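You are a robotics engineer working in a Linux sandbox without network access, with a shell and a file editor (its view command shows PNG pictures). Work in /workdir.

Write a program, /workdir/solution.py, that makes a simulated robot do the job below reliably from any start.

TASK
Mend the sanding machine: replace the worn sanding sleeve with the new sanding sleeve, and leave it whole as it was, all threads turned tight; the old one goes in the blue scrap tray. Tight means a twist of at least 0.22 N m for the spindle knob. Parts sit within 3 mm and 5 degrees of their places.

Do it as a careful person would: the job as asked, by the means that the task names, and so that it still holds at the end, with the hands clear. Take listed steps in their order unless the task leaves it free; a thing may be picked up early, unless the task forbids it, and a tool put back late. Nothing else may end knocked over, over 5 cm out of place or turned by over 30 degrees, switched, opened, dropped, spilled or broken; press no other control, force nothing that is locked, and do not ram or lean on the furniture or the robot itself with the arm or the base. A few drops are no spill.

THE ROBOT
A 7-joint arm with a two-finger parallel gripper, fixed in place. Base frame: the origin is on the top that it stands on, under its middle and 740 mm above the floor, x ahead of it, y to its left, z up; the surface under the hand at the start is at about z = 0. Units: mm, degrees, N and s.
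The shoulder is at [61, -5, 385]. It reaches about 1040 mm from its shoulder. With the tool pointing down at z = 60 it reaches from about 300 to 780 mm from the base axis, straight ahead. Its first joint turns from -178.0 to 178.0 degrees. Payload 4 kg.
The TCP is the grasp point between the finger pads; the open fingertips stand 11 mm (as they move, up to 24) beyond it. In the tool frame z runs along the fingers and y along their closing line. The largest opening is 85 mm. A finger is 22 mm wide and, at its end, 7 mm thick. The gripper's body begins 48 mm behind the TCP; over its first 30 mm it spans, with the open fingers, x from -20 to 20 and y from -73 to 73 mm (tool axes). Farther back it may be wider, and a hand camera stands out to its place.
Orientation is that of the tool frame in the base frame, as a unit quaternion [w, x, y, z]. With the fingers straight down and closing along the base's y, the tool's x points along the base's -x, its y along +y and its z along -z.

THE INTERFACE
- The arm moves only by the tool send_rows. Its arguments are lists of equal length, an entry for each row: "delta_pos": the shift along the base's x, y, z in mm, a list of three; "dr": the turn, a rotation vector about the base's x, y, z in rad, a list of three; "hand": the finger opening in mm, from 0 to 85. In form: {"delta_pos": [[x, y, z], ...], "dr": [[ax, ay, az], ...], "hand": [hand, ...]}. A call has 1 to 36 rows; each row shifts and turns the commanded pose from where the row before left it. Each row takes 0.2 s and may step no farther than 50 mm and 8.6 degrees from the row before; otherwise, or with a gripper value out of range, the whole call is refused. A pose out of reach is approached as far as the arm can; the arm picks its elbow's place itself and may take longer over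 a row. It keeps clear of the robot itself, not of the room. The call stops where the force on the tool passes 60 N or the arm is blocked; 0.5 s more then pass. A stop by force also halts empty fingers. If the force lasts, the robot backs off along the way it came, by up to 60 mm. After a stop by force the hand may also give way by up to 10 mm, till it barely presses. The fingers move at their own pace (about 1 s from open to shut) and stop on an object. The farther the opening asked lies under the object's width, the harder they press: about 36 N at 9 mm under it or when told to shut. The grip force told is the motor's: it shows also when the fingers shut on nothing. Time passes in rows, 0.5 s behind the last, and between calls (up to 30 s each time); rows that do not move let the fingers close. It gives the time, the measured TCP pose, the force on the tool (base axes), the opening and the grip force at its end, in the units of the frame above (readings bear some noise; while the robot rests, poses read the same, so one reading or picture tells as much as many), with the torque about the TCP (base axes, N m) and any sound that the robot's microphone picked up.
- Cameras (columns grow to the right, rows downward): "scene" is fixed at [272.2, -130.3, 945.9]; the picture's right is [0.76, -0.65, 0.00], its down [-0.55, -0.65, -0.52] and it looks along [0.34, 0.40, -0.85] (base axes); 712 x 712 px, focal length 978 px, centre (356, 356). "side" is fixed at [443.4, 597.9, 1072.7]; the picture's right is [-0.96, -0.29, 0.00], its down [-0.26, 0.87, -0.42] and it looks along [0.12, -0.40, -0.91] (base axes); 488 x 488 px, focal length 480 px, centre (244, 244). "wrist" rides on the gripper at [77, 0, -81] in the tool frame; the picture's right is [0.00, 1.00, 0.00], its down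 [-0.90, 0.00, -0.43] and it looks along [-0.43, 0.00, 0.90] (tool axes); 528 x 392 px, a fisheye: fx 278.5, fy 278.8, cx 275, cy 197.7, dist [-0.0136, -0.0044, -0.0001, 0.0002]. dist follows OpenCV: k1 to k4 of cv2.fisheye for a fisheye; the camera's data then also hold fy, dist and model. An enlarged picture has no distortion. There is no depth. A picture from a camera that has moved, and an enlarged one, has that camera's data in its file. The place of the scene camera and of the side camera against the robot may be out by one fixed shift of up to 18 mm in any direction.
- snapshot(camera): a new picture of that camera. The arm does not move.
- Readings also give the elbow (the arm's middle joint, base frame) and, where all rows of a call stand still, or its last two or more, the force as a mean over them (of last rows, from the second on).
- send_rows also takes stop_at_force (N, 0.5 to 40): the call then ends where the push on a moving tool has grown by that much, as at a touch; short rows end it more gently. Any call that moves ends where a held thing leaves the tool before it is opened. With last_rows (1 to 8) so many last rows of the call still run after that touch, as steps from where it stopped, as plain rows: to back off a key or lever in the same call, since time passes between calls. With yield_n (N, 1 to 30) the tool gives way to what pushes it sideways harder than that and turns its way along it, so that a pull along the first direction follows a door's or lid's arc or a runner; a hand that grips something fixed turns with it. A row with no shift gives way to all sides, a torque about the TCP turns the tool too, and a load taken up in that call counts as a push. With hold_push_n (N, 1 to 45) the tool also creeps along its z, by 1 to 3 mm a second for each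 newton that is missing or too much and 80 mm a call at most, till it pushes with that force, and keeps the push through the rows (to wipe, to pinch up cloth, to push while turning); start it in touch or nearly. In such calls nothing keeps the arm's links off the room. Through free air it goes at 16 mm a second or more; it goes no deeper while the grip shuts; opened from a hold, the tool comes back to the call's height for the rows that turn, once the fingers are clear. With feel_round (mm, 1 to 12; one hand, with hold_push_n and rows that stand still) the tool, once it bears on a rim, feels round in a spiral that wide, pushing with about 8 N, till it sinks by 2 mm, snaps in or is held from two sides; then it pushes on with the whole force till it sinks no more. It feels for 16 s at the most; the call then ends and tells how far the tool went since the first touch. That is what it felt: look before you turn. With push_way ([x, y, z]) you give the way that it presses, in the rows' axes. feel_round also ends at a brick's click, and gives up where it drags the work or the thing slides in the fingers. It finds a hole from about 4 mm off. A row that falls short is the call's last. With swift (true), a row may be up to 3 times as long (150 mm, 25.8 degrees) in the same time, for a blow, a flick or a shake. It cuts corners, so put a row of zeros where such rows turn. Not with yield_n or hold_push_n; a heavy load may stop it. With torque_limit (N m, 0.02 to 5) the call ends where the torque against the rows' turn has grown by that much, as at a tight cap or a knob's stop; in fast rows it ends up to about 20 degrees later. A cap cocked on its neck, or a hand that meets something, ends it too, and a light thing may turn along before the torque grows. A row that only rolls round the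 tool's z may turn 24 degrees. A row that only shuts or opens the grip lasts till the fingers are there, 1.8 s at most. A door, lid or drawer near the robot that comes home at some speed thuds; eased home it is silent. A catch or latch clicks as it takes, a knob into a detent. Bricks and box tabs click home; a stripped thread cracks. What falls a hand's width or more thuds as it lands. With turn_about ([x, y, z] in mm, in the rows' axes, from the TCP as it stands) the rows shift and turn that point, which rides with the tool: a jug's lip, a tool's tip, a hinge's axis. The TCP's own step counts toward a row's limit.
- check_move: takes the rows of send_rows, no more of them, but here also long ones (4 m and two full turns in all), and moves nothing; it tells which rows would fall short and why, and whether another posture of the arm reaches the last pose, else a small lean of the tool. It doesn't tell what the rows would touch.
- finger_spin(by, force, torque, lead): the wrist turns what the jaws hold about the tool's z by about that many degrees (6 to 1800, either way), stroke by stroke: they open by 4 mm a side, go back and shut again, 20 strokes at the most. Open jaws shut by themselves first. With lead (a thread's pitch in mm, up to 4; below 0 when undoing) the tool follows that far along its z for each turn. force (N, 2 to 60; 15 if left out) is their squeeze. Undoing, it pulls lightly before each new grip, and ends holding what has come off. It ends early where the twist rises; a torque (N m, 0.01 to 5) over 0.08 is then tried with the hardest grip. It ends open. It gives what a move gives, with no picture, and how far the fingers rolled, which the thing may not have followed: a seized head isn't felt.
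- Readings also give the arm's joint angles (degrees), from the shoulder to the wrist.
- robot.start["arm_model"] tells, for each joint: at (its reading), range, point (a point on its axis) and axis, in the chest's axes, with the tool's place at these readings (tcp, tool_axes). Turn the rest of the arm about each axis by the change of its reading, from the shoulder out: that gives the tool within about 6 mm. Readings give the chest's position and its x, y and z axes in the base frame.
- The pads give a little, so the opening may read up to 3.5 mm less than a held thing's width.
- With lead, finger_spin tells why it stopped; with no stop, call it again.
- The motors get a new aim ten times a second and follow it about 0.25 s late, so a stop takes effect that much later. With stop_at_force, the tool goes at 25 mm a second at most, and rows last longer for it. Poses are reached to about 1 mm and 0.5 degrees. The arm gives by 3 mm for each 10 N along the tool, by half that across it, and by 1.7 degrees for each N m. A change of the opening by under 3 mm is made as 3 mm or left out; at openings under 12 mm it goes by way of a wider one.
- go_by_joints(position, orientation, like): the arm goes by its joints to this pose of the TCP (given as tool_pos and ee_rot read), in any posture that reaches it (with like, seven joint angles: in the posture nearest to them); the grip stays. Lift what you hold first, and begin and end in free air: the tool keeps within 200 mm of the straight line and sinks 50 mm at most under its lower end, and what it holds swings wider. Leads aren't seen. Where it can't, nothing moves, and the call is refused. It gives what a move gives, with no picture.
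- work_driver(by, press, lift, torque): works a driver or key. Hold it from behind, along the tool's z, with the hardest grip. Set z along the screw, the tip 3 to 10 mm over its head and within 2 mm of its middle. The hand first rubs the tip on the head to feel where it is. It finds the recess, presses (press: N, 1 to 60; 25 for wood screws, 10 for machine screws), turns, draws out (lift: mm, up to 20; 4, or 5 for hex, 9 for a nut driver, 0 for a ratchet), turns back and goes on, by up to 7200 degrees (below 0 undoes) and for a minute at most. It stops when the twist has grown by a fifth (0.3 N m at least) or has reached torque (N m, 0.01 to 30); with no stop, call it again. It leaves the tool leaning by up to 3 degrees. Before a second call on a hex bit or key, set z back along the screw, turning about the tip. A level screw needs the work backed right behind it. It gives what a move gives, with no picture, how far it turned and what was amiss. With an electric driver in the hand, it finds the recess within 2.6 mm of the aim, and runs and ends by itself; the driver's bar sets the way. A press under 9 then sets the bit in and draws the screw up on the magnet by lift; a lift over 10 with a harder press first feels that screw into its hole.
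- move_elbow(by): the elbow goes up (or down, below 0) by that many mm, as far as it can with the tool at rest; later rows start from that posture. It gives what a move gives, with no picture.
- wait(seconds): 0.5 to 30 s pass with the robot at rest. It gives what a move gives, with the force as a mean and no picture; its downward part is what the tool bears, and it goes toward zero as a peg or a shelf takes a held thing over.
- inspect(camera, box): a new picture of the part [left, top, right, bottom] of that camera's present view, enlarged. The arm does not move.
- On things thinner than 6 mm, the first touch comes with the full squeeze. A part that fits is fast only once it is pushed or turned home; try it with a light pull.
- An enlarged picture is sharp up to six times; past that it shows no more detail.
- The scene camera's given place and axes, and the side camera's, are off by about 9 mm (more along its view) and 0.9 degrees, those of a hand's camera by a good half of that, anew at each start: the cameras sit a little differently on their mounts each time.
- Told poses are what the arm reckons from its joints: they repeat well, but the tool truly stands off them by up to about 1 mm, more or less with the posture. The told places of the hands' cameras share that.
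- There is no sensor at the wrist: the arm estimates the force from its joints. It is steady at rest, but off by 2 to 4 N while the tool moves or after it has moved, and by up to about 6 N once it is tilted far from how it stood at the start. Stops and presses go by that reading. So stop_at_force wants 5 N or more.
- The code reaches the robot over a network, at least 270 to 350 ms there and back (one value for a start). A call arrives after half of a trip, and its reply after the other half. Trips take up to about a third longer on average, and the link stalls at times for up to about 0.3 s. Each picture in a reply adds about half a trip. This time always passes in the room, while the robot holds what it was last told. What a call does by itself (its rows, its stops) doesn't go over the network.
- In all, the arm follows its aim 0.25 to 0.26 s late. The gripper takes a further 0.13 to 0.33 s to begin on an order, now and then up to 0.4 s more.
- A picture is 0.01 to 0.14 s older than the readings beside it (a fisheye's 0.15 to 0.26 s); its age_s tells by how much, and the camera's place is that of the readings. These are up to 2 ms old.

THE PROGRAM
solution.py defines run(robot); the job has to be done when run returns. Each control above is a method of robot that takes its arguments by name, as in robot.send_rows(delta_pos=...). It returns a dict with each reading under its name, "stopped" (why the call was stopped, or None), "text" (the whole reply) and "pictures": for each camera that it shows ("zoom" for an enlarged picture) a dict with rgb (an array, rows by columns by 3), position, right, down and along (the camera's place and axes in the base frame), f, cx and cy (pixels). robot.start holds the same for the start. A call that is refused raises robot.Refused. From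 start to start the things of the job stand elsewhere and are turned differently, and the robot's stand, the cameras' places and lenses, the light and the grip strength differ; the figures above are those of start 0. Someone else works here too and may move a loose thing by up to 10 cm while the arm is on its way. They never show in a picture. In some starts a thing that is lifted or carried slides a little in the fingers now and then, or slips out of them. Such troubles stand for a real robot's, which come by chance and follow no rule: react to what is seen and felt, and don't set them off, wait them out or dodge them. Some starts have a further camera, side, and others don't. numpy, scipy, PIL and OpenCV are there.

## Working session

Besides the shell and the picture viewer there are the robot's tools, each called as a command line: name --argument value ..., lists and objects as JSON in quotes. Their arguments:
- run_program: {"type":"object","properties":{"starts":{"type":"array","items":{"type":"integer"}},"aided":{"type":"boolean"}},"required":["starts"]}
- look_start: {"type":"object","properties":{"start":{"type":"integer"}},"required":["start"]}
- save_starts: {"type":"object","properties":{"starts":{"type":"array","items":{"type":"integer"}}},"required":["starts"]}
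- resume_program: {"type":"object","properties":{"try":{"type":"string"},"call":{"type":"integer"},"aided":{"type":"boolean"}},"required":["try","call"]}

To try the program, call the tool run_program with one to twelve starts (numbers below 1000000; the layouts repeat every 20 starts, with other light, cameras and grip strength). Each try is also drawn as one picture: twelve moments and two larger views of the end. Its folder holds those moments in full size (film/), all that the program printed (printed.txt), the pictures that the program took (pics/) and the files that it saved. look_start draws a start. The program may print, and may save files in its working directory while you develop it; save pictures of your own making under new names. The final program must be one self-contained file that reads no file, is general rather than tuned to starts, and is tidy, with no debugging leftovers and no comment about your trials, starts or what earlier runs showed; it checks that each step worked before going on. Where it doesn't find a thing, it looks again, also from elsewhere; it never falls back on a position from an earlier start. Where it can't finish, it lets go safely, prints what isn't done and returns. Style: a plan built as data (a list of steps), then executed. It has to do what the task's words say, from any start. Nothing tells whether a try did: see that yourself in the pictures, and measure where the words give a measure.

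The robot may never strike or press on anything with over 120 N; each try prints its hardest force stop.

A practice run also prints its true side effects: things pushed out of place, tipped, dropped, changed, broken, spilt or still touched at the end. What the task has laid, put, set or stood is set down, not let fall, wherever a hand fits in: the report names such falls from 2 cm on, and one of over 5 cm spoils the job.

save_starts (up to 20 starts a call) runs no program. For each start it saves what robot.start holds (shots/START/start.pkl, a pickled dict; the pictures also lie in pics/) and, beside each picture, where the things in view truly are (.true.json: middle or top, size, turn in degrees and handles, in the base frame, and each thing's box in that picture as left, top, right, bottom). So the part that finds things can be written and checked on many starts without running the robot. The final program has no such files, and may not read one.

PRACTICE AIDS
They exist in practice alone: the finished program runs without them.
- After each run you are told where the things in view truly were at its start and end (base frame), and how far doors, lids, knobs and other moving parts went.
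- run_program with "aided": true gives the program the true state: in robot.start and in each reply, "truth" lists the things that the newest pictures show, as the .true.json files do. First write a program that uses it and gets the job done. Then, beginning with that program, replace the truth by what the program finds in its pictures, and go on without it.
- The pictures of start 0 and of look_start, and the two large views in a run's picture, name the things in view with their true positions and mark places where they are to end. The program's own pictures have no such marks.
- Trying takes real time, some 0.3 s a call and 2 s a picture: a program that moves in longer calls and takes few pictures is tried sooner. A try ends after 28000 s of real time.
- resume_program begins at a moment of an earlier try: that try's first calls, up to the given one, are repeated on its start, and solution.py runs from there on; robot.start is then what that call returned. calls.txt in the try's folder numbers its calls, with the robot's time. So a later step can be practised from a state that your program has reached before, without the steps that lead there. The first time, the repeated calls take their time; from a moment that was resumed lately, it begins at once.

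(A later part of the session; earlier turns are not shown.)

```bash
cd /workdir && ls && wc -l src/* dev/*.py && cat dev/build.sh && cat dev/hdr.py src/_const.py src/a_geom.py
```

```text
dev
pics
runs
shots
solution.py
src
start0
    56 src/_const.py
   177 src/a_geom.py
   189 src/b_vision.py
   152 src/c_shapes.py
   211 src/c_tloose.py
   165 src/d_arm.py
    85 src/e_bench.py
   554 src/f_job.py
   101 dev/base.py
    18 dev/e1.py
    18 dev/e2.py
    27 dev/e3.py
    34 dev/e4.py
    55 dev/e5.py
    41 dev/e6.py
    25 dev/e7.py
    27 dev/e8.py
    18 dev/ev.py
    13 dev/hdr.py
    56 dev/lib.py
    79 dev/logger.py
    13 dev/mont.py
     9 dev/offs.py
   491 dev/old_e_job.py
    18 dev/t1.py
    15 dev/t10.py
    18 dev/t2.py
    25 dev/t3.py
    31 dev/t4.py
    31 dev/t4b.py
    13 dev/t5.py
    16 dev/x0.py
    45 dev/xdrop.py
    29 dev/xslip.py
  2855 total
#!/bin/bash
cd /workdir
cat dev/hdr.py src/_const.py src/[a-z]_*.py > solution.py
if [ "$1" != final ]; then cat dev/logger.py >> solution.py; fi
if [ -n "$2" ]; then cat "$2" >> solution.py; fi
python3 -c "exec(compile(open('solution.py').read(),'solution.py','exec'))"
"""Mends the bobbin sander: swaps the worn sanding sleeve for the new one and screws the knob tight again.

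Everything is found with the hand camera and checked by sight or by touch. PLAN, at the end, lists the steps.
"""
from collections import namedtuple
from functools import lru_cache, partial
from itertools import product

import cv2
import numpy as np
from scipy import ndimage, optimize
from scipy.spatial.transform import Rotation

# The machine and its parts, in mm; heights are above the bench.
TABLE_Z, TABLE_HALF, THROAT_RADIUS = 84.0, 110.0, 42.0
DRUM_RADIUS, DRUM_TOP, THREAD_TIP, THREAD_PITCH = 18.5, 164.0, 190.0, 1.25
SLEEVE_RADIUS, SLEEVE_LENGTH = 22.0, 76.0
INSERT_RADIUS, INSERT_HEIGHT, KNOB_MEAN_RADIUS, KNOB_LOBE = 5.75, 21.6, 18.7, 1.8
KNOB_SEAT = 176.0
KNOB_TOP = KNOB_SEAT + INSERT_HEIGHT
TRAY_HALF, TRAY_RIM, TRAY_FLOOR = (63.0, 78.0), 35.0, 4.0

# Twist in N m. The job asks for 0.22; the reading is noisy, so the knob gets a good margin.
SEATING_TWIST, FINAL_TWIST, LEAST_TWIST = 0.30, 0.44, 0.33

# The wrist turns this far to either side of the arm's direction, and the hand leans this far, in degrees.
SWING, MOST_LEAN = 150.0, 60.0

Part = namedtuple("Part", [
    "name",
    "height",
    "mouth",    # the height of its foot as it begins to slide onto the spindle
    "seat",     # the height of its foot when it has slid all the way
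    "grip",     # the TCP's height over its foot when it is taken upright
    "waist",    # the height at which it is taken when it has fallen over
    "width",    # the opening that is read with it held upright
    "squeeze",  # the opening asked for to hold it; None for the gentle grip that a sleeve needs
    "clear",    # the opening that passes round it
    "profile",  # (radius, height) of its corners
    "rings",    # (radius, height) of the edges that show from above
    "rims"])    # (radius, height, first and last azimuth, lobe) of the edges that show when it is held

KNOB = Part("spindle knob", 22.0, THREAD_TIP, 183.0, 27.0, 15.0, 35.3, 20.0, 54.0,
            ((10, 0), (20.5, 8), (20.5, 22)),
            ((5.87, 21.57), (4.13, 21.5)),
            ((5.87, 21.57, -180, 180, 0), (4.13, 21.5, -180, 180, 0), (18.6, 21.5, 130, 230, 1.9),
             (17.8, 9.8, -35, 35, 1.7)))
WASHER = Part("clamping washer", 12.0, THREAD_TIP, DRUM_TOP, 29.0, 2.0, 25.0, 10.0, 46.0,
              ((22, 0), (22, 3.6), (13, 12)),
              ((21.9, 3.2), (7.58, 12.1), (12.26, 12.0)),
              ((12.26, 12.0, -180, 180, 0), (7.58, 12.1, -180, 180, 0), (22.1, 3.0, -50, 50, 0),
               (21.15, 3.6, -50, 50, 0)))
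NEW = Part("new sleeve", SLEEVE_LENGTH, DRUM_TOP, 86.0, 65.0, 50.0, 42.5, None, 64.0,
           ((SLEEVE_RADIUS, 0), (SLEEVE_RADIUS, SLEEVE_LENGTH)),
           ((21.5, SLEEVE_LENGTH),),
           ((18.91, 74.94, -75, 75, 0), (19.37, 76.53, 100, 260, 0), (20.74, 76.43, 100, 260, 0),
            (21.48, -0.89, -65, 65, 0)))
WORN = NEW._replace(name="worn sleeve")
SLEEVES = (NEW, WORN)
OVERTURNED_WASHER_RINGS, OVERTURNED_KNOB_RINGS = ((21.9, 11.6), (7.4, 12.0)), ((5.3, 22.0), (9.5, 22.0))

# Where a part is: the middle of its underside, its own upward axis and, for the knob, a lobe's azimuth.
Place = namedtuple("Place", "foot axis turn", defaults=(None,))


class Setback(Exception):
    """A step did not work out; it may be tried again."""


# ---------------------------------------------------------------- geometry

UP = np.array([0.0, 0.0, 1.0])


def unit(v):
    v = np.asarray(v, float)
    return v / np.maximum(np.linalg.norm(v, axis=-1, keepdims=True), 1e-9)


def towards(degrees):
    """Level unit vector with this azimuth."""
    a = np.radians(degrees)
    return np.array([np.cos(a), np.sin(a), 0.0])


def azimuth(v):
    return float(np.degrees(np.arctan2(v[1], v[0])))


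def wrap(degrees, period=360.0):
    return (degrees + period / 2) % period - period / 2


def at_height(p, z):
    return np.array([p[0], p[1], z], float)


def level_gap(a, b):
    return float(np.hypot(a[0] - b[0], a[1] - b[1]))


def angle_between(a, b):
    return float(np.degrees(np.arccos(np.clip(unit(a) @ unit(b), -1, 1))))


def about_vertical(degrees):
    return Rotation.from_euler("z", degrees, degrees=True)


def square_to(axis):
    """Two unit vectors square to `axis` and to each other."""
    a = unit(np.cross([0, 1, 0] if abs(axis[1]) < 0.9 else [1, 0, 0], axis))
    return a, np.cross(axis, a)


def circle(centre, radius, axis=UP, count=72):
    a, b = square_to(axis)
    t = np.linspace(0, 2 * np.pi, count, endpoint=False)[:, None]
    return np.asarray(centre, float) + radius * (np.cos(t) * a + np.sin(t) * b)


def middle_of(part, place):
    return place.foot + part.height / 2 * place.axis


def body(part, place, extra=0.0, count=16):
    """Points on the part's corners, or that much outside them."""
    return np.vstack([circle(place.foot + height * place.axis, radius + extra, place.axis, count)
                      for radius, height in part.profile])


def is_upright(place):
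    return place.axis[2] > 0.95


class Frame:
    """A position and an orientation."""

    def __init__(self, pos, rot):
        self.pos, self.rot = np.array(pos, float), rot

    def __mul__(self, other):
        return Frame(self.out(other.pos), self.rot * other.rot)

    def inverse(self):
        return Frame(-self.rot.inv().apply(self.pos), self.rot.inv())

    def at(self, pos):
        return Frame(pos, self.rot)

    def raised(self, by):
        return self.at(self.pos + by * UP)

    def near(self, other, mm, degrees):
        return np.linalg.norm(self.pos - other.pos) < mm and np.degrees((self.rot * other.rot.inv()).magnitude()) < degrees

    def out(self, points):
        return np.asarray(points, float) @ self.rot.as_matrix().T + self.pos

    def into(self, points):
        return (np.asarray(points, float) - self.pos) @ self.rot.as_matrix()


def hand_at(pos, heading, lean=0.0):
    """A pose with the fingers down, the camera's side facing `heading`, the fingertips swung that way by `lean`."""
    return Frame(pos, Rotation.from_euler("xyz", [180, -lean, heading], degrees=True))


def heading_of(pose):
    return azimuth(np.cross(UP, pose.rot.apply([0, 1, 0])))


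def lean_of(pose):
    fingers = pose.rot.apply(UP)
    return float(np.degrees(np.arctan2(fingers @ towards(heading_of(pose)), -fingers[2])))


def camera_frame(picture):
    axes = np.column_stack([picture[k] for k in ("right", "down", "along")])
    return Frame(picture["position"], Rotation.from_matrix(axes))


def tool_frame(reading):
    w, x, y, z = reading["ee_rot"]
    return Frame(reading["tool_pos"], Rotation.from_quat([x, y, z, w]))


class View:
    """A picture with the place and the lens of its camera."""

    def __init__(self, picture, fix=None):
        self.rgb = np.asarray(picture["rgb"], np.float32)
        self.told = camera_frame(picture)
        self.frame = self.told * fix if fix else self.told
        self.focal = np.array([picture["f"], picture.get("fy", picture["f"])], float)
        self.middle = np.array([picture["cx"], picture["cy"]], float) - 0.5
        self.fisheye = picture.get("model") == "fisheye"
        self.dist = picture.get("dist")

    def _bend(self, theta):
        return theta * (1 + sum(k * theta ** (2 * i + 2) for i, k in enumerate(self.dist)))

    def project(self, points, frame=None):
        p = (frame or self.frame).into(points)
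        if self.fisheye:
            off = np.maximum(np.linalg.norm(p[..., :2], axis=-1, keepdims=True), 1e-9)
            theta = np.minimum(np.arctan2(off, p[..., 2:]), 1.6)
            return self.middle + self.focal * p[..., :2] * self._bend(theta) / off
        return self.middle + self.focal * p[..., :2] / np.maximum(p[..., 2:], 1e-3)

    def rays(self, pixels):
        q = (np.asarray(pixels, float) - self.middle) / self.focal
        if self.fisheye:
            bent = np.maximum(np.linalg.norm(q, axis=-1, keepdims=True), 1e-9)
            theta = bent
            for _ in range(5):
                theta = theta + bent - self._bend(theta)
            local = np.concatenate([q / bent * np.sin(theta), np.cos(theta)], -1)
        else:
            local = unit(np.concatenate([q, np.ones_like(q[..., :1])], -1))
        return local @ self.frame.rot.as_matrix().T

    def on_level(self, pixels, z):
        """Where the rays of these pixels meet the height z."""
        d = self.rays(pixels)
        return self.frame.pos + d * (z - self.frame.pos[2]) / np.minimum(d[..., 2:], -1e-3)

    def pixels_per_mm(self, point):
        local = self.frame.into(point)
        return self.focal[0] / (np.linalg.norm(local) if self.fisheye else max(local[2], 1.0))

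    def shows(self, pixels, margin=2):
        h, w = self.rgb.shape[:2]
        u, v = pixels[..., 0], pixels[..., 1]
        return (u >= margin) & (v >= margin) & (u <= w - 1 - margin) & (v <= h - 1 - margin)

    def sample(self, pixels, image=None):
        image = self.rgb if image is None else image
        flat = np.asarray(pixels, float).reshape(-1, 2)
        where = [flat[:, 1], flat[:, 0]]
        layers = image[..., None] if image.ndim == 2 else image
        values = np.stack([ndimage.map_coordinates(layers[..., c], where, order=1, mode="nearest")
                           for c in range(layers.shape[2])], -1)
        return values.reshape(pixels.shape[:-1] + image.shape[2:])
```

```bash
cd /workdir && cat src/f_job.py
```

```text
# -------------------------------------------------------------------- hand

def grip_headings(place):
    """The headings at which the fingers can shut on a level part; the knob is taken by its flats."""
    return np.arange(0, 360, 10) if place.turn is None else place.turn + np.arange(0, 360, 60)


class Handler:
    """Finds, takes, carries and sets down parts."""

    def __init__(self, robot):
        self.robot, self.arm, self.bench = robot, Arm(robot), Bench()
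        self.held = self.in_hand = None
        self.strength = 35.0

    # ---- getting about

    def travel(self, goal, opening=None):
        """Up, over the spindle's height, and down to the goal."""
        arm = self.arm
        if not arm.aim.at(at_height(arm.aim.pos, goal.pos[2])).near(goal, 25, 20):
            hanging = 25 if self.held is None else max(25, np.linalg.norm(self.in_hand.foot) + 5)
            for via, width in ((aloft(arm.aim, 208 + hanging), None), (aloft(goal, 208 + hanging), opening)):
                if not arm.aim.near(via, 4, 2):
                    arm.move(via, width)
        if not arm.aim.near(goal, 2, 1) or opening not in (None, arm.asked):
            arm.move(goal, opening)
        self.check_hold()

    def look_down_on(self, point, height=330.0):
        """Brings the hand camera over the point, as far as the arm reaches and the room is known to be free."""
        pose = hand_at(point, azimuth(point), np.clip((np.hypot(*point[:2]) - 300) / 6, 0, 25))
        pos = at_height(self.bench.near_aisle(point - pose.rot.apply(self.arm.mount.pos)), height)
        self.travel(aloft(pose.at(pos), height), None if self.held else 85)

    # ---- finding parts

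    def spot(self, part, centre, within, finder=None):
        """What the hand camera offers for the part round this point of a floor: (score, place), the best first."""
        extent = within + max(part.height / 2, 25)
        view = self.arm.look(cylinder(extent, 0, part.height, centre))
        found = [(score, place) for score, place in (finder or FINDERS[part])(view, centre, within)
                 if level_gap(middle_of(part, place), centre) < within and self.bench.could_rest(part, place, centre[2])]
        return sorted(found, key=lambda fit: -fit[0])

    def confirm(self, part, likely):
        """Looks at a likely place from two sides. Only a real part shows at the same spot in both."""
        centre = self.bench.floor_under(middle_of(part, likely))
        aside = 70 * towards(azimuth(centre - self.bench.spindle) + 90)
        sightings = []
        for side in (-1, 1):
            self.look_down_on(centre + side * aside, 290)
            if not (found := self.spot(part, centre, 22)):
                return None
            sightings.append(found[0])
        if level_gap(*(middle_of(part, place) for _, place in sightings)) < 9:
            return max(sightings, key=lambda fit: fit[0])[1]
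        return None

    def see_spindle(self, heading):
        """A slanted close view of the spindle's upper part."""
        bench = self.bench
        self.travel(aloft(hand_at(bench.spindle + 45 * towards(heading), heading), 262), 85)
        return self.arm.look(cylinder(26, 120, 215, bench.spindle))

    def find_mounted(self, part):
        """The part's place if it is on the spindle, or None."""
        bench = self.bench
        swing = np.clip(swing_of(self.arm.aim), -120, 120)
        for side in (0, 100 if swing < 0 else -100):
            view = self.see_spindle(bench.outward + swing + side)
            low = KNOB_SEAT if part == KNOB else part.seat
            z, evidence = height_on_spindle(view, bench.spindle, part.rings, low - 3, part.mouth + 3)
            if evidence > 0.5:
                turn = knob_turn(view, bench.on_spindle(z + INSERT_HEIGHT)) if part == KNOB else None
                return Place(bench.on_spindle(z), UP, turn)
        return None

    def find_scrapped(self):
        """The worn sleeve's place if it is in the tray, or None."""
        self.find_tray()
        view = self.arm.look(tray_corners(*self.bench.tray))
        return Place(at_height(self.bench.tray[0], TRAY_FLOOR), UP) if tray_cover(view, self.bench.tray) > 0.035 else None

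    def search(self, part):
        bench = self.bench
        if part in bench.last_seen and level_gap(bench.last_seen[part], bench.spindle) < 40:
            if place := self.find_mounted(part):
                return place
        if part == WORN and (place := self.find_scrapped()):
            return place
        for centre in bench.search_spots(part):
            self.look_down_on(centre)
            for _, likely in self.spot(part, centre, 150)[:3]:
                if place := self.confirm(part, likely):
                    return place
        raise Setback(f"the {part.name} is not in sight")

    def locate(self, part):
        if part not in self.bench.places:
            self.bench.places[part] = self.search(part)
        return self.bench.places[part]

    def look_at(self, part, foot):
        """Looks closely at where the part should stand upright. Gives its place, or None."""
        found = self.spot(part, foot, 16, find_upright_knobs if part == KNOB else None)
        return next((place for _, place in found if is_upright(place)), None)

    def find_tray(self):
        bench = self.bench
        points = [bench.tray[0]] if bench.tray else []
        for point in points + [bench.spindle] + [750 * towards(bench.outward + turn) for turn in (25, -25, 50, -50)]:
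            self.look_down_on(point)
            if tray := find_tray(self.arm.look()):
                bench.tray = tray
                return
        raise Setback("the scrap tray is not in sight")

    # ---- holding

    def reach_round(self, part, grip, opening=None):
        """Lowers the open fingers round the part, feeling the last of the way."""
        if not self.arm.aim.near(grip, 6, 3):
            self.travel(grip.raised(part.height - part.grip + 36 if opening is None else 70), opening or part.clear)
        if self.arm.feel(grip, 9, 5):
            self.bench.forget(part)
            raise Setback(f"the fingers met something beside the {part.name}")

    def close_on(self, part, place):
        """Shuts the fingers. A sleeve is held gently, or it would clamp the drum or crack."""
        arm = self.arm
        self.bench.forget(part)
        arm.grip(part.squeeze or float(np.clip(part.width - 175 / self.strength, 36, 38.5)))
        if not part.width - 2.5 < arm.opening < 2 * max(radius for radius, _ in part.profile) + 2.5:
            raise Setback(f"the fingers did not shut on the {part.name}")
        self.note_hold(part, place)

    def note_hold(self, part, place):
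        """The fingers centre the part and square it to their pads."""
        tool = self.arm.tool
        axis = unit(tool.rot.inv().apply(place.axis) * [1, 0, 1])
        waist = tool.into(place.foot + part.waist * place.axis) * [1, 0, 1]
        self.held, self.in_hand = part, Place(waist - part.waist * axis, axis)

    def held_place(self, tool=None):
        tool = tool or self.arm.tool
        return Place(tool.out(self.in_hand.foot), tool.rot.apply(self.in_hand.axis))

    def check_hold(self):
        if self.held is not None and not self.arm.grips:
            raise Setback(f"the {self.held.name} slipped out of the fingers")

    def measure_hold(self):
        """Measures where the part sits in the fingers. Tells whether it was seen there."""
        view = self.arm.look(body(self.held, self.held_place(), 8), 4)
        seen, evidence = fit_held(view, self.held, self.arm.tool_in(view), self.in_hand)
        if evidence > 0.45:
            self.in_hand = seen
        return evidence > 0.45

    @property
    def upright_lean(self):
        """The lean at which the held part stands upright."""
        return float(np.degrees(np.arctan2(self.in_hand.axis[0], -self.in_hand.axis[2])))

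    def pose_over(self, point, heading, lean):
        """The pose that has the held part, or the fingertips, just down on this point of a floor."""
        pose = hand_at([0, 0, 0], heading, lean)
        place = self.held_place(pose)
        lowest = np.vstack([body(self.held, place), pose.out([[-11, 0, 22], [11, 0, 22]])])[:, 2].min()
        return pose.at(point - at_height(middle_of(self.held, place), lowest))

    def lower(self, goal, force=7.0, step=2.0):
        """Lowers the held part to the goal and on till it bears. Gives how high over the goal that was."""
        self.arm.feel(goal.raised(-6), force, step)
        self.check_hold()
        return self.arm.tool.pos[2] - goal.pos[2]

    def let_go(self, rise):
        part, place = self.held, self.held_place()
        self.arm.grip(max(part.clear, self.arm.opening + 20))
        self.held, self.bench.last_seen[part] = None, middle_of(part, place)
        self.arm.move(self.arm.aim.raised(rise))
        return place

    # ---- loose parts

    def park(self, lean=None):
        """Sets the held part down on a free spot of the machine's table: upright, or with the hand at this lean."""
        arm, bench, part = self.arm, self.bench, self.held
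        standing = lean is None and abs(self.upright_lean) <= MOST_LEAN
        if standing:
            self.measure_hold()
        if lean is None:
            lean = self.upright_lean if standing else 0.0
        spots = [bench.on_spindle(TABLE_Z) + 78 * towards(bench.outward + side) for side in range(90, 271, 15)]
        most_room = min(max(map(bench.room_at, spots)), 55)
        goal = min((self.pose_over(spot, bench.outward + swing, lean)
                    for spot in spots if bench.room_at(spot) >= most_room for swing in range(-150, 151, 15)),
                   key=lambda pose: bench.awkwardness(pose, part.clear) + 0.1 * abs(swing_of(pose) - swing_of(arm.aim)))
        self.travel(goal.raised(12))
        if self.lower(goal) > 9:
            raise Setback(f"something is under the {part.name}")
        place = self.let_go(45 if standing else 70)
        bench.places[part] = standing and self.look_at(part, at_height(place.foot, TABLE_Z)) or self.search(part)

    def pick_up(self, part, place):
        """Takes a part that stands upright, if it is still there when the hand arrives."""
        leans = range(-30, 31, 10) if part in SLEEVES else (0,)
        grip = min((hand_at(place.foot + part.grip * UP, heading, lean) for heading in grip_headings(place) for lean in leans),
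                   key=lambda pose: self.bench.awkwardness(pose, part.clear, part))
        self.travel(grip.at(place.foot + (part.height + 55) * UP), part.clear)
        place = self.look_at(part, place.foot)
        if place is None or place.turn is not None and abs(wrap(place.turn - heading_of(grip), 60)) > 8:
            self.bench.forget(part)
            return
        self.reach_round(part, grip.at(place.foot + part.grip * UP))
        closer = None if part in SLEEVES else self.look_at(part, place.foot)
        if closer and 1.5 < level_gap(closer.foot, self.arm.tool.pos) < 6:
            self.reach_round(part, grip.at(closer.foot + part.grip * UP))
        self.close_on(part, closer or place)

    def pick_up_fallen(self, part, place):
        """Takes a part that is not upright so that the hand can right it most. Gives the lean that does so."""
        ends = [place] + ([Place(place.foot + part.height * place.axis, -place.axis)] if part in SLEEVES else [])
        floor = self.bench.floor_under(middle_of(part, place))[2]
        options = []
        for end in ends:
            tilt = angle_between(end.axis, UP)
            for side, way, lean in product([azimuth(end.axis)] if tilt < 170 else grip_headings(end)[::2], (1, -1),
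                                           np.arange(-40, MOST_LEAN + 1, 10)):
                pose = hand_at(end.foot + part.waist * end.axis, side + 90 - 90 * way, lean)
                pose = pose.at(pose.out([0, 0, -12]))
                pose = pose.raised(max(0, floor + 3 - pose.out([[-11, 0, 22], [11, 0, 22]])[:, 2].min()))
                after = 25 if part == WORN else np.clip(lean + way * tilt, -MOST_LEAN, MOST_LEAN)
                left = abs(lean - after) if part == WORN else tilt - abs(after - lean)
                cost = self.bench.awkwardness(pose, 66, part) + 3 * left + 0.01 * (lean ** 2 + after ** 2)
                options.append((cost, pose, end, lean if part in SLEEVES and left > 5 else after))
        _, pose, end, after = min(options, key=lambda option: option[0])
        self.reach_round(part, pose, 66)
        self.close_on(part, end)
        self.arm.move(self.arm.aim.raised(70), step=20)
        return after


# --------------------------------------------------------------------- job

class Job(Handler):
    """The steps of the repair. Each may be begun again after a setback."""

    def __init__(self, robot):
        super().__init__(robot)
        self.sightings = []

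    # ---- finding the machine

    def find_machine(self):
        arm = self.arm
        views = [View(picture) for picture in self.robot.start["pictures"].values()]
        trays = [view.on_level(outlines[0], TRAY_RIM / 2).mean(0)
                 for view in views if (outlines := blue_outlines(view))]
        bearings = [azimuth(tray) for tray in trays if 400 < np.hypot(*tray[:2]) < 1200][:1]
        bearings += [azimuth(arm.aim.pos) + turn for turn in (0, 45, -45, 90, -90)]
        if arm.aim.pos[2] < 380:
            arm.move(aloft(arm.aim, 380))
        for bearing in bearings:
            if abs(wrap(bearing)) < 130:
                arm.jump(hand_at(480 * towards(bearing) + 400 * UP, bearing, 25))
                if (found := find_machine(arm.look())) is not None:
                    self.bench.spindle = at_height(found, 0)
                    return
        raise Setback("the machine is not in sight")

    def sight_spindle(self):
        """Adds a picture of the throat ring and the knob to those that place the spindle and the camera."""
        bench = self.bench
        view = self.arm.look(np.vstack([circle(bench.on_spindle(TABLE_Z), THROAT_RADIUS),
                                        circle(bench.on_spindle(KNOB_TOP), 21)]), 14)
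        throat = find_throat(view, bench.spindle, 16)
        inserts = [found for found in find_inserts(view, KNOB_TOP, free_depth=True)
                   if np.linalg.norm(found[0] - bench.on_spindle(KNOB_TOP)) < 35]
        if throat is None or not inserts:
            raise Setback("the knob and the throat ring are not both in sight")
        self.sightings.append((view, throat[1], inserts[0][1]))
        fix, foot, slack = calibrate(self.sightings, bench.spindle)
        if slack > 3:
            self.sightings.clear()
            raise Setback("the pictures of the spindle disagree")
        self.arm.fix, bench.spindle = fix, at_height(foot, 0)
        view.frame = view.told * fix
        return view

    def measure_machine(self):
        arm, bench = self.arm, self.bench
        self.look_down_on(bench.spindle)
        wide = arm.look()
        if (found := find_machine(wide)) is None:
            self.find_machine()
            raise Setback("the machine was not where it seemed to be")
        bench.spindle = at_height(found, 0)
        for swing, z in ((0, 290), (120, 240), (0, 240), (-120, 240)):
            arm.move(hand_at(bench.on_spindle(z), bench.outward + swing))
            view = self.sight_spindle()
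        turn = knob_turn(view, bench.on_spindle(KNOB_TOP))
        self.reach_round(KNOB, self.knob_grip(Place(bench.on_spindle(KNOB_SEAT), UP, turn), -1))
        self.sight_spindle()
        wide.frame = wide.told * arm.fix
        bench.table_turn, bench.tray = table_turn(wide, bench.spindle), find_tray(wide)
        bench.places = {KNOB: Place(bench.on_spindle(KNOB_SEAT), UP, turn),
                        **{part: Place(bench.on_spindle(part.seat), UP) for part in (WASHER, WORN)}}

    # ---- the knob's thread

    def knob_grip(self, place, side):
        """The pose that takes the knob on the spindle by its flats, with the wrist swung far to one side."""
        heading = self.bench.outward + side * (SWING - 30)
        return hand_at(place.foot + KNOB.grip * UP, heading + wrap(place.turn - heading, 60))

    def regrip(self, back, rise=0.0):
        """Opens, rolls back by a whole number of lobes and shuts on the knob again."""
        arm = self.arm
        level = arm.aim.raised(rise)
        poses = [level, level] + arm.rolled(back, start=level)
        poses += [poses[-1]] * 3
        arm.follow(poses, [arm.asked] + [KNOB.clear - 3] * (len(poses) - 2) + [KNOB.squeeze])
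        if abs(arm.opening - KNOB.width) > 6.5:
            raise Setback("the fingers lost the knob")

    def unscrew(self, place):
        """Turns the knob stroke by stroke, with a light pull after each, till it comes away."""
        arm, foot = self.arm, place.foot
        self.reach_round(KNOB, self.knob_grip(place, -1))
        self.close_on(KNOB, place)
        self.strength = arm.reading["grasp_force"]
        for _ in range(14):
            stroke = SWING - swing_of(arm.aim)
            rise, start = THREAD_PITCH * stroke / 360, arm.tool.pos[2]
            self.note_hold(KNOB, Place(foot, UP))
            poses = arm.rolled(stroke, rise)
            if arm.follow(poses + [poses[-1].raised(4.5)] * 2):
                raise Setback("the knob would not turn")
            if arm.tool.pos[2] - start - rise > 2.2:
                return
            foot = foot + rise * UP
            self.regrip(-2 * SWING, -4.5)
        raise Setback("the knob does not come off")

    def snug(self, slack):
        """Turns on in small steps. What the wrist's torque drops by on letting go is the knob's twist."""
        arm = self.arm
        for step in range(12):
            arm.follow(arm.rolled(-4))
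            if arm.twist - slack > FINAL_TWIST or (step >= 6 and arm.twist - slack < 0.15):
                break
        loaded = arm.twist
        arm.grip(KNOB.clear)
        return loaded - arm.twist

    def screw_down(self):
        """Turns the knob down its thread till it is tight. The first stroke presses it on to catch the thread."""
        arm, bench = self.arm, self.bench
        if self.held or not bench.is_mounted(self.locate(KNOB)):
            self.mount(KNOB)
        place = bench.places[KNOB]
        self.reach_round(KNOB, self.knob_grip(place, 1))
        self.close_on(KNOB, place)
        slack, press = [arm.twist], 2.5
        arm.follow([arm.aim.raised(-press)])
        for _ in range(14):
            stroke = SWING + swing_of(arm.aim)
            if arm.follow(arm.rolled(-stroke, -THREAD_PITCH * stroke / 360), torque_limit=SEATING_TWIST):
                if swing_of(arm.aim) < 50 - SWING:
                    self.regrip(120)
                if self.snug(np.median(slack)) > LEAST_TWIST:
                    break
            self.regrip(60 * ((SWING + 1 - swing_of(arm.aim)) // 60), press)
            slack, press = slack + [arm.twist], 0.0
        else:
            raise Setback("the knob does not get tight")
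        self.let_go(40)
        if self.locate(KNOB).foot[2] > KNOB_SEAT + 2.5:
            raise Setback("the knob is not down on the washer")

    # ---- on and off the spindle

    def grasp_mounted(self, part, place):
        """Takes hold of a part on the spindle. The worn sleeve is taken at a lean that also reaches the tray."""
        bench, pos = self.bench, place.foot + part.grip * UP

        def reach(lean):
            poses = [hand_at(pos + rise * UP, bench.outward, lean) for rise in (0, 125)]
            poses.append(hand_at(at_height(bench.tray[0], 75), azimuth(bench.tray[0]), lean))
            return min(25, *map(reach_margin, poses))

        lean = max((25, 30, 35, 20, 10, 0), key=reach) if part == WORN else 0
        self.reach_round(part, self.knob_grip(place, 0) if part == KNOB else hand_at(pos, bench.outward, lean))
        self.close_on(part, place)

    def take(self, part):
        """Gets the part into the hand from wherever it is, upright unless it is scrap."""
        for _ in range(8):
            if self.held == part:
                return
            place = self.locate(part)
            if self.bench.is_mounted(place):
                self.unscrew(place) if part == KNOB else self.grasp_mounted(part, place)
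                self.arm.move(self.arm.aim.raised(THREAD_TIP + 18 - self.held_place().foot[2]), step=9)
                self.check_hold()
            elif is_upright(place):
                self.pick_up(part, place)
            else:
                lean = self.pick_up_fallen(part, place)
                if part != WORN:
                    self.park(lean)
        raise Setback(f"the {part.name} could not be picked up")

    def put_aside(self, part):
        if self.held or self.bench.is_mounted(self.locate(part)):
            self.take(part)
            self.park()

    def scrap(self, part):
        bench = self.bench
        if not self.held and bench.is_scrapped(self.locate(part)):
            return
        self.take(part)
        lean = self.upright_lean if abs(self.upright_lean) < 45 else 25
        middle = at_height(bench.tray[0], TRAY_FLOOR)
        goal = min((self.pose_over(middle, azimuth(middle) + turn, lean) for turn in range(-60, 61, 10)),
                   key=lambda pose: bench.awkwardness(pose, part.clear))
        self.travel(goal.raised(110))
        if not tray_stays(self.arm.look(), bench.tray):
            self.find_tray()
            raise Setback("the scrap tray is not where it was")
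        self.arm.move(goal.raised(14), step=25)
        self.lower(goal)
        self.let_go(70)
        if not bench.is_scrapped(self.locate(part)):
            raise Setback(f"the {part.name} is not in the tray")

    def upright_at(self, foot, heading):
        """The pose that holds the part upright with its foot there."""
        pose = hand_at([0, 0, 0], heading, self.upright_lean)
        return pose.at(foot - pose.out(self.in_hand.foot))

    def line_up(self):
        """Brings the held part down to its mouth, by what the hand camera shows of it and of the throat ring."""
        arm, bench, part = self.arm, self.bench, self.held
        heights = (THREAD_TIP + 15, part.seat)
        heading = bench.outward + max((0, 40, -40, 80, -80, 110, -110), key=lambda swing: min(
            30, *(reach_margin(self.upright_at(bench.on_spindle(z), bench.outward + swing)) for z in heights)))
        self.travel(self.upright_at(bench.on_spindle(heights[0]), heading))
        if not self.measure_hold():
            raise Setback(f"the {part.name} sits askew in the fingers")
        view = arm.look(circle(bench.on_spindle(TABLE_Z), THROAT_RADIUS), 15)
        throat, _, share = fit_circle(view, shade(view), bench.on_spindle(TABLE_Z), THROAT_RADIUS, 1, 0.12, (3, 1.2))
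        axis = throat if share > 0.3 and level_gap(throat, bench.spindle) < 2.5 else bench.spindle
        for gap in (10, 5):
            arm.move(self.upright_at(at_height(axis, part.mouth + gap), heading), step=8)
        return axis

    def slide_home(self, axis):
        """Slides the held part to its seat. Where it sticks, feels for the hole and sets the part straight."""
        arm, part = self.arm, self.held
        heading = heading_of(arm.aim)
        for force in (7, 10, 12, 12):
            if self.lower(self.upright_at(at_height(axis, part.seat), heading), force, 4) < 2.5:
                return
            arm.feel_round()
            self.measure_hold()
            axis = self.held_place().foot
            arm.move(self.upright_at(axis + 0.5 * UP, heading), step=4)
        raise Setback(f"the {part.name} does not go onto the spindle")

    def is_home(self, part, place):
        return self.bench.is_mounted(place) and place.foot[2] < part.seat + 3

    def mount(self, part):
        place = None if self.held else self.locate(part)
        if place and self.is_home(part, place):
            return
        if place and self.bench.is_mounted(place) and place.foot[2] < part.mouth - 3:
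            self.grasp_mounted(part, place)
            self.slide_home(self.bench.spindle)
        else:
            self.take(part)
            self.slide_home(self.line_up())
        self.let_go(40)
        if not self.is_home(part, self.locate(part)):
            raise Setback(f"the {part.name} is not on its seat")

    # ---- setbacks

    def recover(self):
        """Gets the hand clear. A part that is on the spindle stays there; any other is set down to be taken anew."""
        arm, part = self.arm, self.held
        if part is not None:
            place = self.held_place()
            if arm.grips and not (self.bench.is_mounted(place) and place.foot[2] < part.mouth - 3):
                if part != WORN:
                    self.park()
                return
            self.held, self.bench.last_seen[part] = None, middle_of(part, place)
        arm.grip(min(max(arm.asked, arm.opening + 20), 85))
        arm.move(aloft(arm.aim, min(arm.aim.pos[2] + 70, 260)))

    def withdraw(self):
        """Sets down what the hand still holds and draws back."""
        self.recover()
        if self.held:
            self.park()
        self.look_down_on(0.8 * self.arm.aim.pos)


Step = namedtuple("Step", "title action arguments tries")

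PLAN = [
    Step("find the machine", Job.find_machine, (), 2),
    Step("measure the machine", Job.measure_machine, (), 3),
    Step("find the scrap tray", Job.find_tray, (), 2),
    Step("find the new sleeve", Job.locate, (NEW,), 2),
    Step("unscrew the spindle knob and put it aside", Job.put_aside, (KNOB,), 4),
    Step("take off the clamping washer and put it aside", Job.put_aside, (WASHER,), 4),
    Step("pull off the worn sleeve and put it in the scrap tray", Job.scrap, (WORN,), 5),
    Step("slide the new sleeve onto the drum", Job.mount, (NEW,), 5),
    Step("put the clamping washer back", Job.mount, (WASHER,), 5),
    Step("set the knob on its thread", Job.mount, (KNOB,), 5),
    Step("screw the knob tight", Job.screw_down, (), 3),
    Step("draw the hand back", Job.withdraw, (), 2),
]


def attempt(title, *actions):
    """Runs the actions in turn. Tells whether all went well, and prints what did not."""
    try:
        for action in actions:
            action()
    except Exception as trouble:
        print(f"{title}: {trouble}")
        return False
    return True


def run(robot):
    job = Job(robot)
    for index, step in enumerate(PLAN):
        action = partial(step.action, job, *step.arguments)
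        if not (attempt(step.title, action) or any(attempt(step.title, job.recover, action) for _ in range(step.tries - 1))):
            any(attempt("let go", job.withdraw) for _ in range(3))
            print("Not done:", "; ".join(later.title for later in PLAN[index:]))
            return
    print("Done.")
```

```bash
cd /workdir && cat src/d_arm.py src/e_bench.py
```

```text
# --------------------------------------------------------------------- arm

def reach_margin(pose):
    """How far, in mm, the wrist stays inside the shell that the elbow can span, and the hand off the robot's body."""
    wrist = pose.out([0, 0, -310])
    span = np.hypot(np.hypot(*wrist[:2]) - 61, wrist[2] - 385)
    return min(span - 255, 722 - span, np.hypot(*wrist[:2]) - 215, np.hypot(*pose.pos[:2]) - 215)


def swing_of(pose):
    return wrap(heading_of(pose) - azimuth(pose.pos))


def aloft(pose, z):
    """The nearest pose within reach that is at least this high and does not lean much."""
    over = hand_at(at_height(pose.pos, max(z, pose.pos[2])), heading_of(pose), np.clip(lean_of(pose), -35, 35))
    shifts = sorted(range(-300, 301, 10), key=abs)
    return max((over.at(over.pos + shift * towards(azimuth(over.pos))) for shift in shifts),
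               key=lambda option: min(reach_margin(option), 12))


@lru_cache
def hand_points(opening):
    """Points all over the hand, in the tool's frame."""
    half = opening / 2
    boxes = [((-11, 11), (half, half + 9), (-12, 22)), ((-14, 14), (half, half + 28), (-45, -15)),
             ((-20, 20), (0, 73), (-78, -48)), ((-65, 45), (0, 42), (-150, -85)),
             ((62, 106), (0, 18), (-115, -72)), ((-50, 112), (0, 58), (-200, -150)), ((-50, 50), (0, 50), (-340, -200))]
    points = np.vstack([list(product(*(np.linspace(a, b, 2 + int((b - a) / 30)) for a, b in box))) for box in boxes])
    return np.vstack([points, points * [1, -1, 1]])


class Arm:
    """Moves by absolute poses, keeps track of the commanded one and takes hand camera pictures."""

    def __init__(self, robot):
        self.robot = robot
        self.reading = robot.start
        self.aim = self.tool
        self.asked = 85.0
        self.lens = robot.start["pictures"]["wrist"]
        self.mount = self.aim.inverse() * camera_frame(self.lens)
        self.fix = Frame([0, 0, 0], Rotation.identity())

    @property
    def tool(self):
        return tool_frame(self.reading)

    @property
    def opening(self):
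        return self.reading["opening"]

    @property
    def grips(self):
        return self.opening > self.asked + 2

    @property
    def twist(self):
        return self.reading["moment"][2]

    def follow(self, poses, openings=None, **options):
        """Sends one row for each pose. Tells whether the call was stopped."""
        openings = openings or [self.asked] * len(poses)
        for first in range(0, len(poses), 36):
            path, hands = [self.aim] + poses[first:first + 36], openings[first:first + 36]
            steps = list(zip(path, path[1:]))
            self.reading = self.robot.send_rows(
                delta_pos=[(b.pos - a.pos).tolist() for a, b in steps],
                dr=[(b.rot * a.rot.inv()).as_rotvec().tolist() for a, b in steps],
                hand=[float(h) for h in hands], **options)
            self.aim, self.asked = path[-1], hands[-1]
            if why := self.reading["stopped"]:
                self.aim = self._nearest(steps) if "row's line" in why else self.tool
                if "left the tool" in why:
                    raise Setback("the part slipped out of the fingers")
                return True
        return False

    def _nearest(self, steps):
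        """A stop leaves the commanded pose on the rows' line, as far along as the tool got."""
        tool, options = self.tool, []
        for a, b in steps:
            shift, turn = b.pos - a.pos, (b.rot * a.rot.inv()).as_rotvec()
            way = np.concatenate([shift, 100 * turn])
            got = np.concatenate([tool.pos - a.pos, 100 * (tool.rot * a.rot.inv()).as_rotvec()])
            t = np.clip(got @ way / max(way @ way, 1e-9), 0, 1)
            options.append((np.linalg.norm(got - t * way), Frame(a.pos + t * shift, Rotation.from_rotvec(t * turn) * a.rot)))
        return min(options, key=lambda option: option[0])[1]

    def path(self, goal, step):
        """A straight way to the goal, on which the wrist does not pass through its stop."""
        start = self.aim
        turn = swing_of(goal) - swing_of(start) + wrap(azimuth(goal.pos) - azimuth(start.pos))
        if abs(wrap(turn)) < 15 and level_gap(goal.pos, start.pos) < 30:
            turn = wrap(turn)
        tilt = (start.rot.inv() * about_vertical(-turn) * goal.rot).as_rotvec()
        count = int(np.ceil(max(np.linalg.norm(goal.pos - start.pos) / step,
                                (abs(turn) + np.degrees(np.linalg.norm(tilt))) / 8.4, 1)))
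        return [Frame(start.pos + t * (goal.pos - start.pos),
                      about_vertical(t * turn) * start.rot * Rotation.from_rotvec(t * tilt))
                for t in np.arange(1, count + 1) / count]

    def move(self, goal, opening=None, step=45.0):
        """A move through free air. The commanded pose drifts, so it is drawn towards the measured one."""
        poses = self.path(goal, step)
        stopped = self.follow(poses, None if opening is None else [opening] * len(poses))
        if stopped or not self.tool.near(goal, 12, 8):
            self.aim = self.tool
            raise Setback(f"the arm did not get to its pose ({self.reading['stopped'] or 'out of reach'})")
        self.aim = self.aim.at((self.aim.pos + self.tool.pos) / 2)

    def feel(self, goal, force, step):
        """A slow move that ends at a touch. Tells whether there was one.

        The force reading is noisy, so a stop counts only if the tool gets no farther on the next try."""
        for _ in range(4):
            before = self.aim
            if not self.follow(self.path(goal, step), stop_at_force=force):
                return False
            if self.aim.near(before, 0.7, 1) or self.aim.near(goal, 1, 1):
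                break
        return True

    def feel_round(self):
        """Presses down lightly and feels round for the hole."""
        self.follow([self.aim] * 3, hold_push_n=8, feel_round=4, push_way=[0, 0, -1])
        self.aim = self.aim.at(self.tool.pos)

    def rolled(self, degrees, rise=0.0, start=None):
        """Poses that roll the hand about the vertical."""
        start, count = start or self.aim, max(1, int(np.ceil(abs(degrees) / 23.5)))
        return [Frame(start.pos + t * rise * UP, about_vertical(t * degrees) * start.rot)
                for t in np.arange(1, count + 1) / count]

    def grip(self, opening):
        self.follow([self.aim], [opening])

    def jump(self, goal):
        """Goes by the joints, into the posture with the elbow up and the wrist in mid range."""
        x, y, z, w = goal.rot.as_quat().tolist()
        try:
            self.reading = self.robot.go_by_joints(position=goal.pos.tolist(), orientation=[w, x, y, z],
                                                   like=[azimuth(goal.pos), 10, 0, 95, 0, 55, 0])
        except self.robot.Refused:
            self.move(goal)
            return
        self.aim = self.tool if self.reading["stopped"] else goal

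    def look(self, points=None, margin=10):
        """The hand camera's view, enlarged on the given points if there are any."""
        if points is None:
            return View(self.robot.snapshot(camera="wrist")["pictures"]["wrist"], self.fix)
        whole = View(self.lens)
        pixels = whole.project(points, self.tool * self.mount * self.fix)
        size = np.array(whole.rgb.shape[1::-1])
        half = float(np.clip(np.ptp(pixels, axis=0).max() / 2 + margin, 44, size.min() / 2))
        middle = np.clip((pixels.min(0) + pixels.max(0)) / 2, half, size - half)
        box = [int(v) for v in (*(middle - half), *(middle + half))]
        return View(self.robot.inspect(camera="wrist", box=box)["pictures"]["zoom"], self.fix)

    def tool_in(self, view):
        """The tool's frame when this hand camera picture was taken."""
        return view.told * self.mount.inverse()


# ------------------------------------------------------------------- bench

class Bench:
    """What is known of the machine, the tray and the parts that are not in the hand."""

    def __init__(self):
        self.spindle = self.table_turn = self.tray = None
        self.places = {}
        self.last_seen = {}

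    @property
    def outward(self):
        return azimuth(self.spindle)

    def on_spindle(self, z):
        return at_height(self.spindle, z)

    def beside_table(self, points):
        local = np.abs(about_vertical(-self.table_turn).apply(points - self.spindle))
        return np.linalg.norm(np.maximum(local[..., :2] - TABLE_HALF, 0), axis=-1)

    def floor_under(self, point):
        return at_height(point, 0.0 if self.beside_table(point) > 0 else TABLE_Z)

    def near_aisle(self, point):
        """The nearest point that is not far from the line between the robot and the spindle."""
        way = towards(self.outward)
        on_line = np.clip(point @ way, 0, self.spindle @ way) * way
        aside = at_height(point, 0) - on_line
        return on_line + unit(aside) * min(np.linalg.norm(aside), 200)

    def is_mounted(self, place):
        return level_gap(place.foot, self.spindle) < 8

    def is_scrapped(self, place):
        return level_gap(place.foot, self.tray[0]) < 30

    def could_rest(self, part, place, floor):
        """Whether the part can lie there on a floor of this height."""
        middle = middle_of(part, place)
        taken = [middle_of(other, where) for other, where in self.places.items() if other != part]
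        return (self.floor_under(middle)[2] == floor and level_gap(middle, self.spindle) > 30
                and all(level_gap(middle, point) > 20 for point in taken))

    def forget(self, part):
        if part in self.places:
            self.last_seen[part] = middle_of(part, self.places.pop(part))

    def posts(self, ignore=None):
        """Upright cylinders (middle, radius, top) round everything that stands about."""
        posts = [(self.spindle, DRUM_RADIUS, DRUM_TOP), (self.spindle, 8, THREAD_TIP), (self.tray[0], 80, TRAY_RIM)]
        for part, place in self.places.items():
            if part != ignore:
                middle, corners = middle_of(part, place), body(part, place, count=8)
                posts.append((middle, np.linalg.norm((corners - middle)[:, :2], axis=1).max(), corners[:, 2].max()))
        return posts

    def room_at(self, point):
        return min(level_gap(point, middle) - radius for middle, radius, top in self.posts() if top > point[2])

    def crowding(self, points, ignore=None):
        """How far the points intrude on a margin round the bench and the things on it, summed in mm."""
        z, beside = points[:, 2], self.beside_table(points)
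        gaps = [3 * z + 16, np.maximum(beside, 3 * (z - TABLE_Z) + 16)]
        gaps += [np.maximum(np.linalg.norm((points - middle)[:, :2], axis=1) - radius, z - top)
                 for middle, radius, top in self.posts(ignore)]
        unsurveyed = (beside > 20) & ((points - self.spindle) @ towards(self.outward) > -30) & (z < 170)
        return sum(max(0, 25 - gap.min()) for gap in gaps) + 60 * unsurveyed.mean()

    def awkwardness(self, pose, opening, ignore=None):
        """A cost for a pose that is close to things, hard to reach or hard on the wrist."""
        margin, swing = min(reach_margin(pose), reach_margin(pose.raised(70))), abs(swing_of(pose))
        return (4 * self.crowding(pose.out(hand_points(opening)), ignore) + 6 * max(0, 15 - margin)
                + 0.6 * abs(lean_of(pose)) + 0.05 * swing + 10 * max(0, swing - 135))

    def search_spots(self, part):
        """Points on the table and the bench to look round, the likeliest first."""
        last = self.last_seen.get(part, 0.6 * self.spindle)
        near = [self.on_spindle(TABLE_Z)] + [self.spindle + 220 * towards(self.outward + side) for side in range(0, 360, 60)]
        far = [self.spindle + 400 * towards(self.outward + side) for side in range(60, 301, 40)]
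        first = [at_height(last, 0)] if self.beside_table(last) > 0 else []
        return first + [spot for ring in (near, far) for spot in sorted(ring, key=lambda spot: level_gap(spot, last))
                        if 200 < np.hypot(*spot[:2]) < 950]
```

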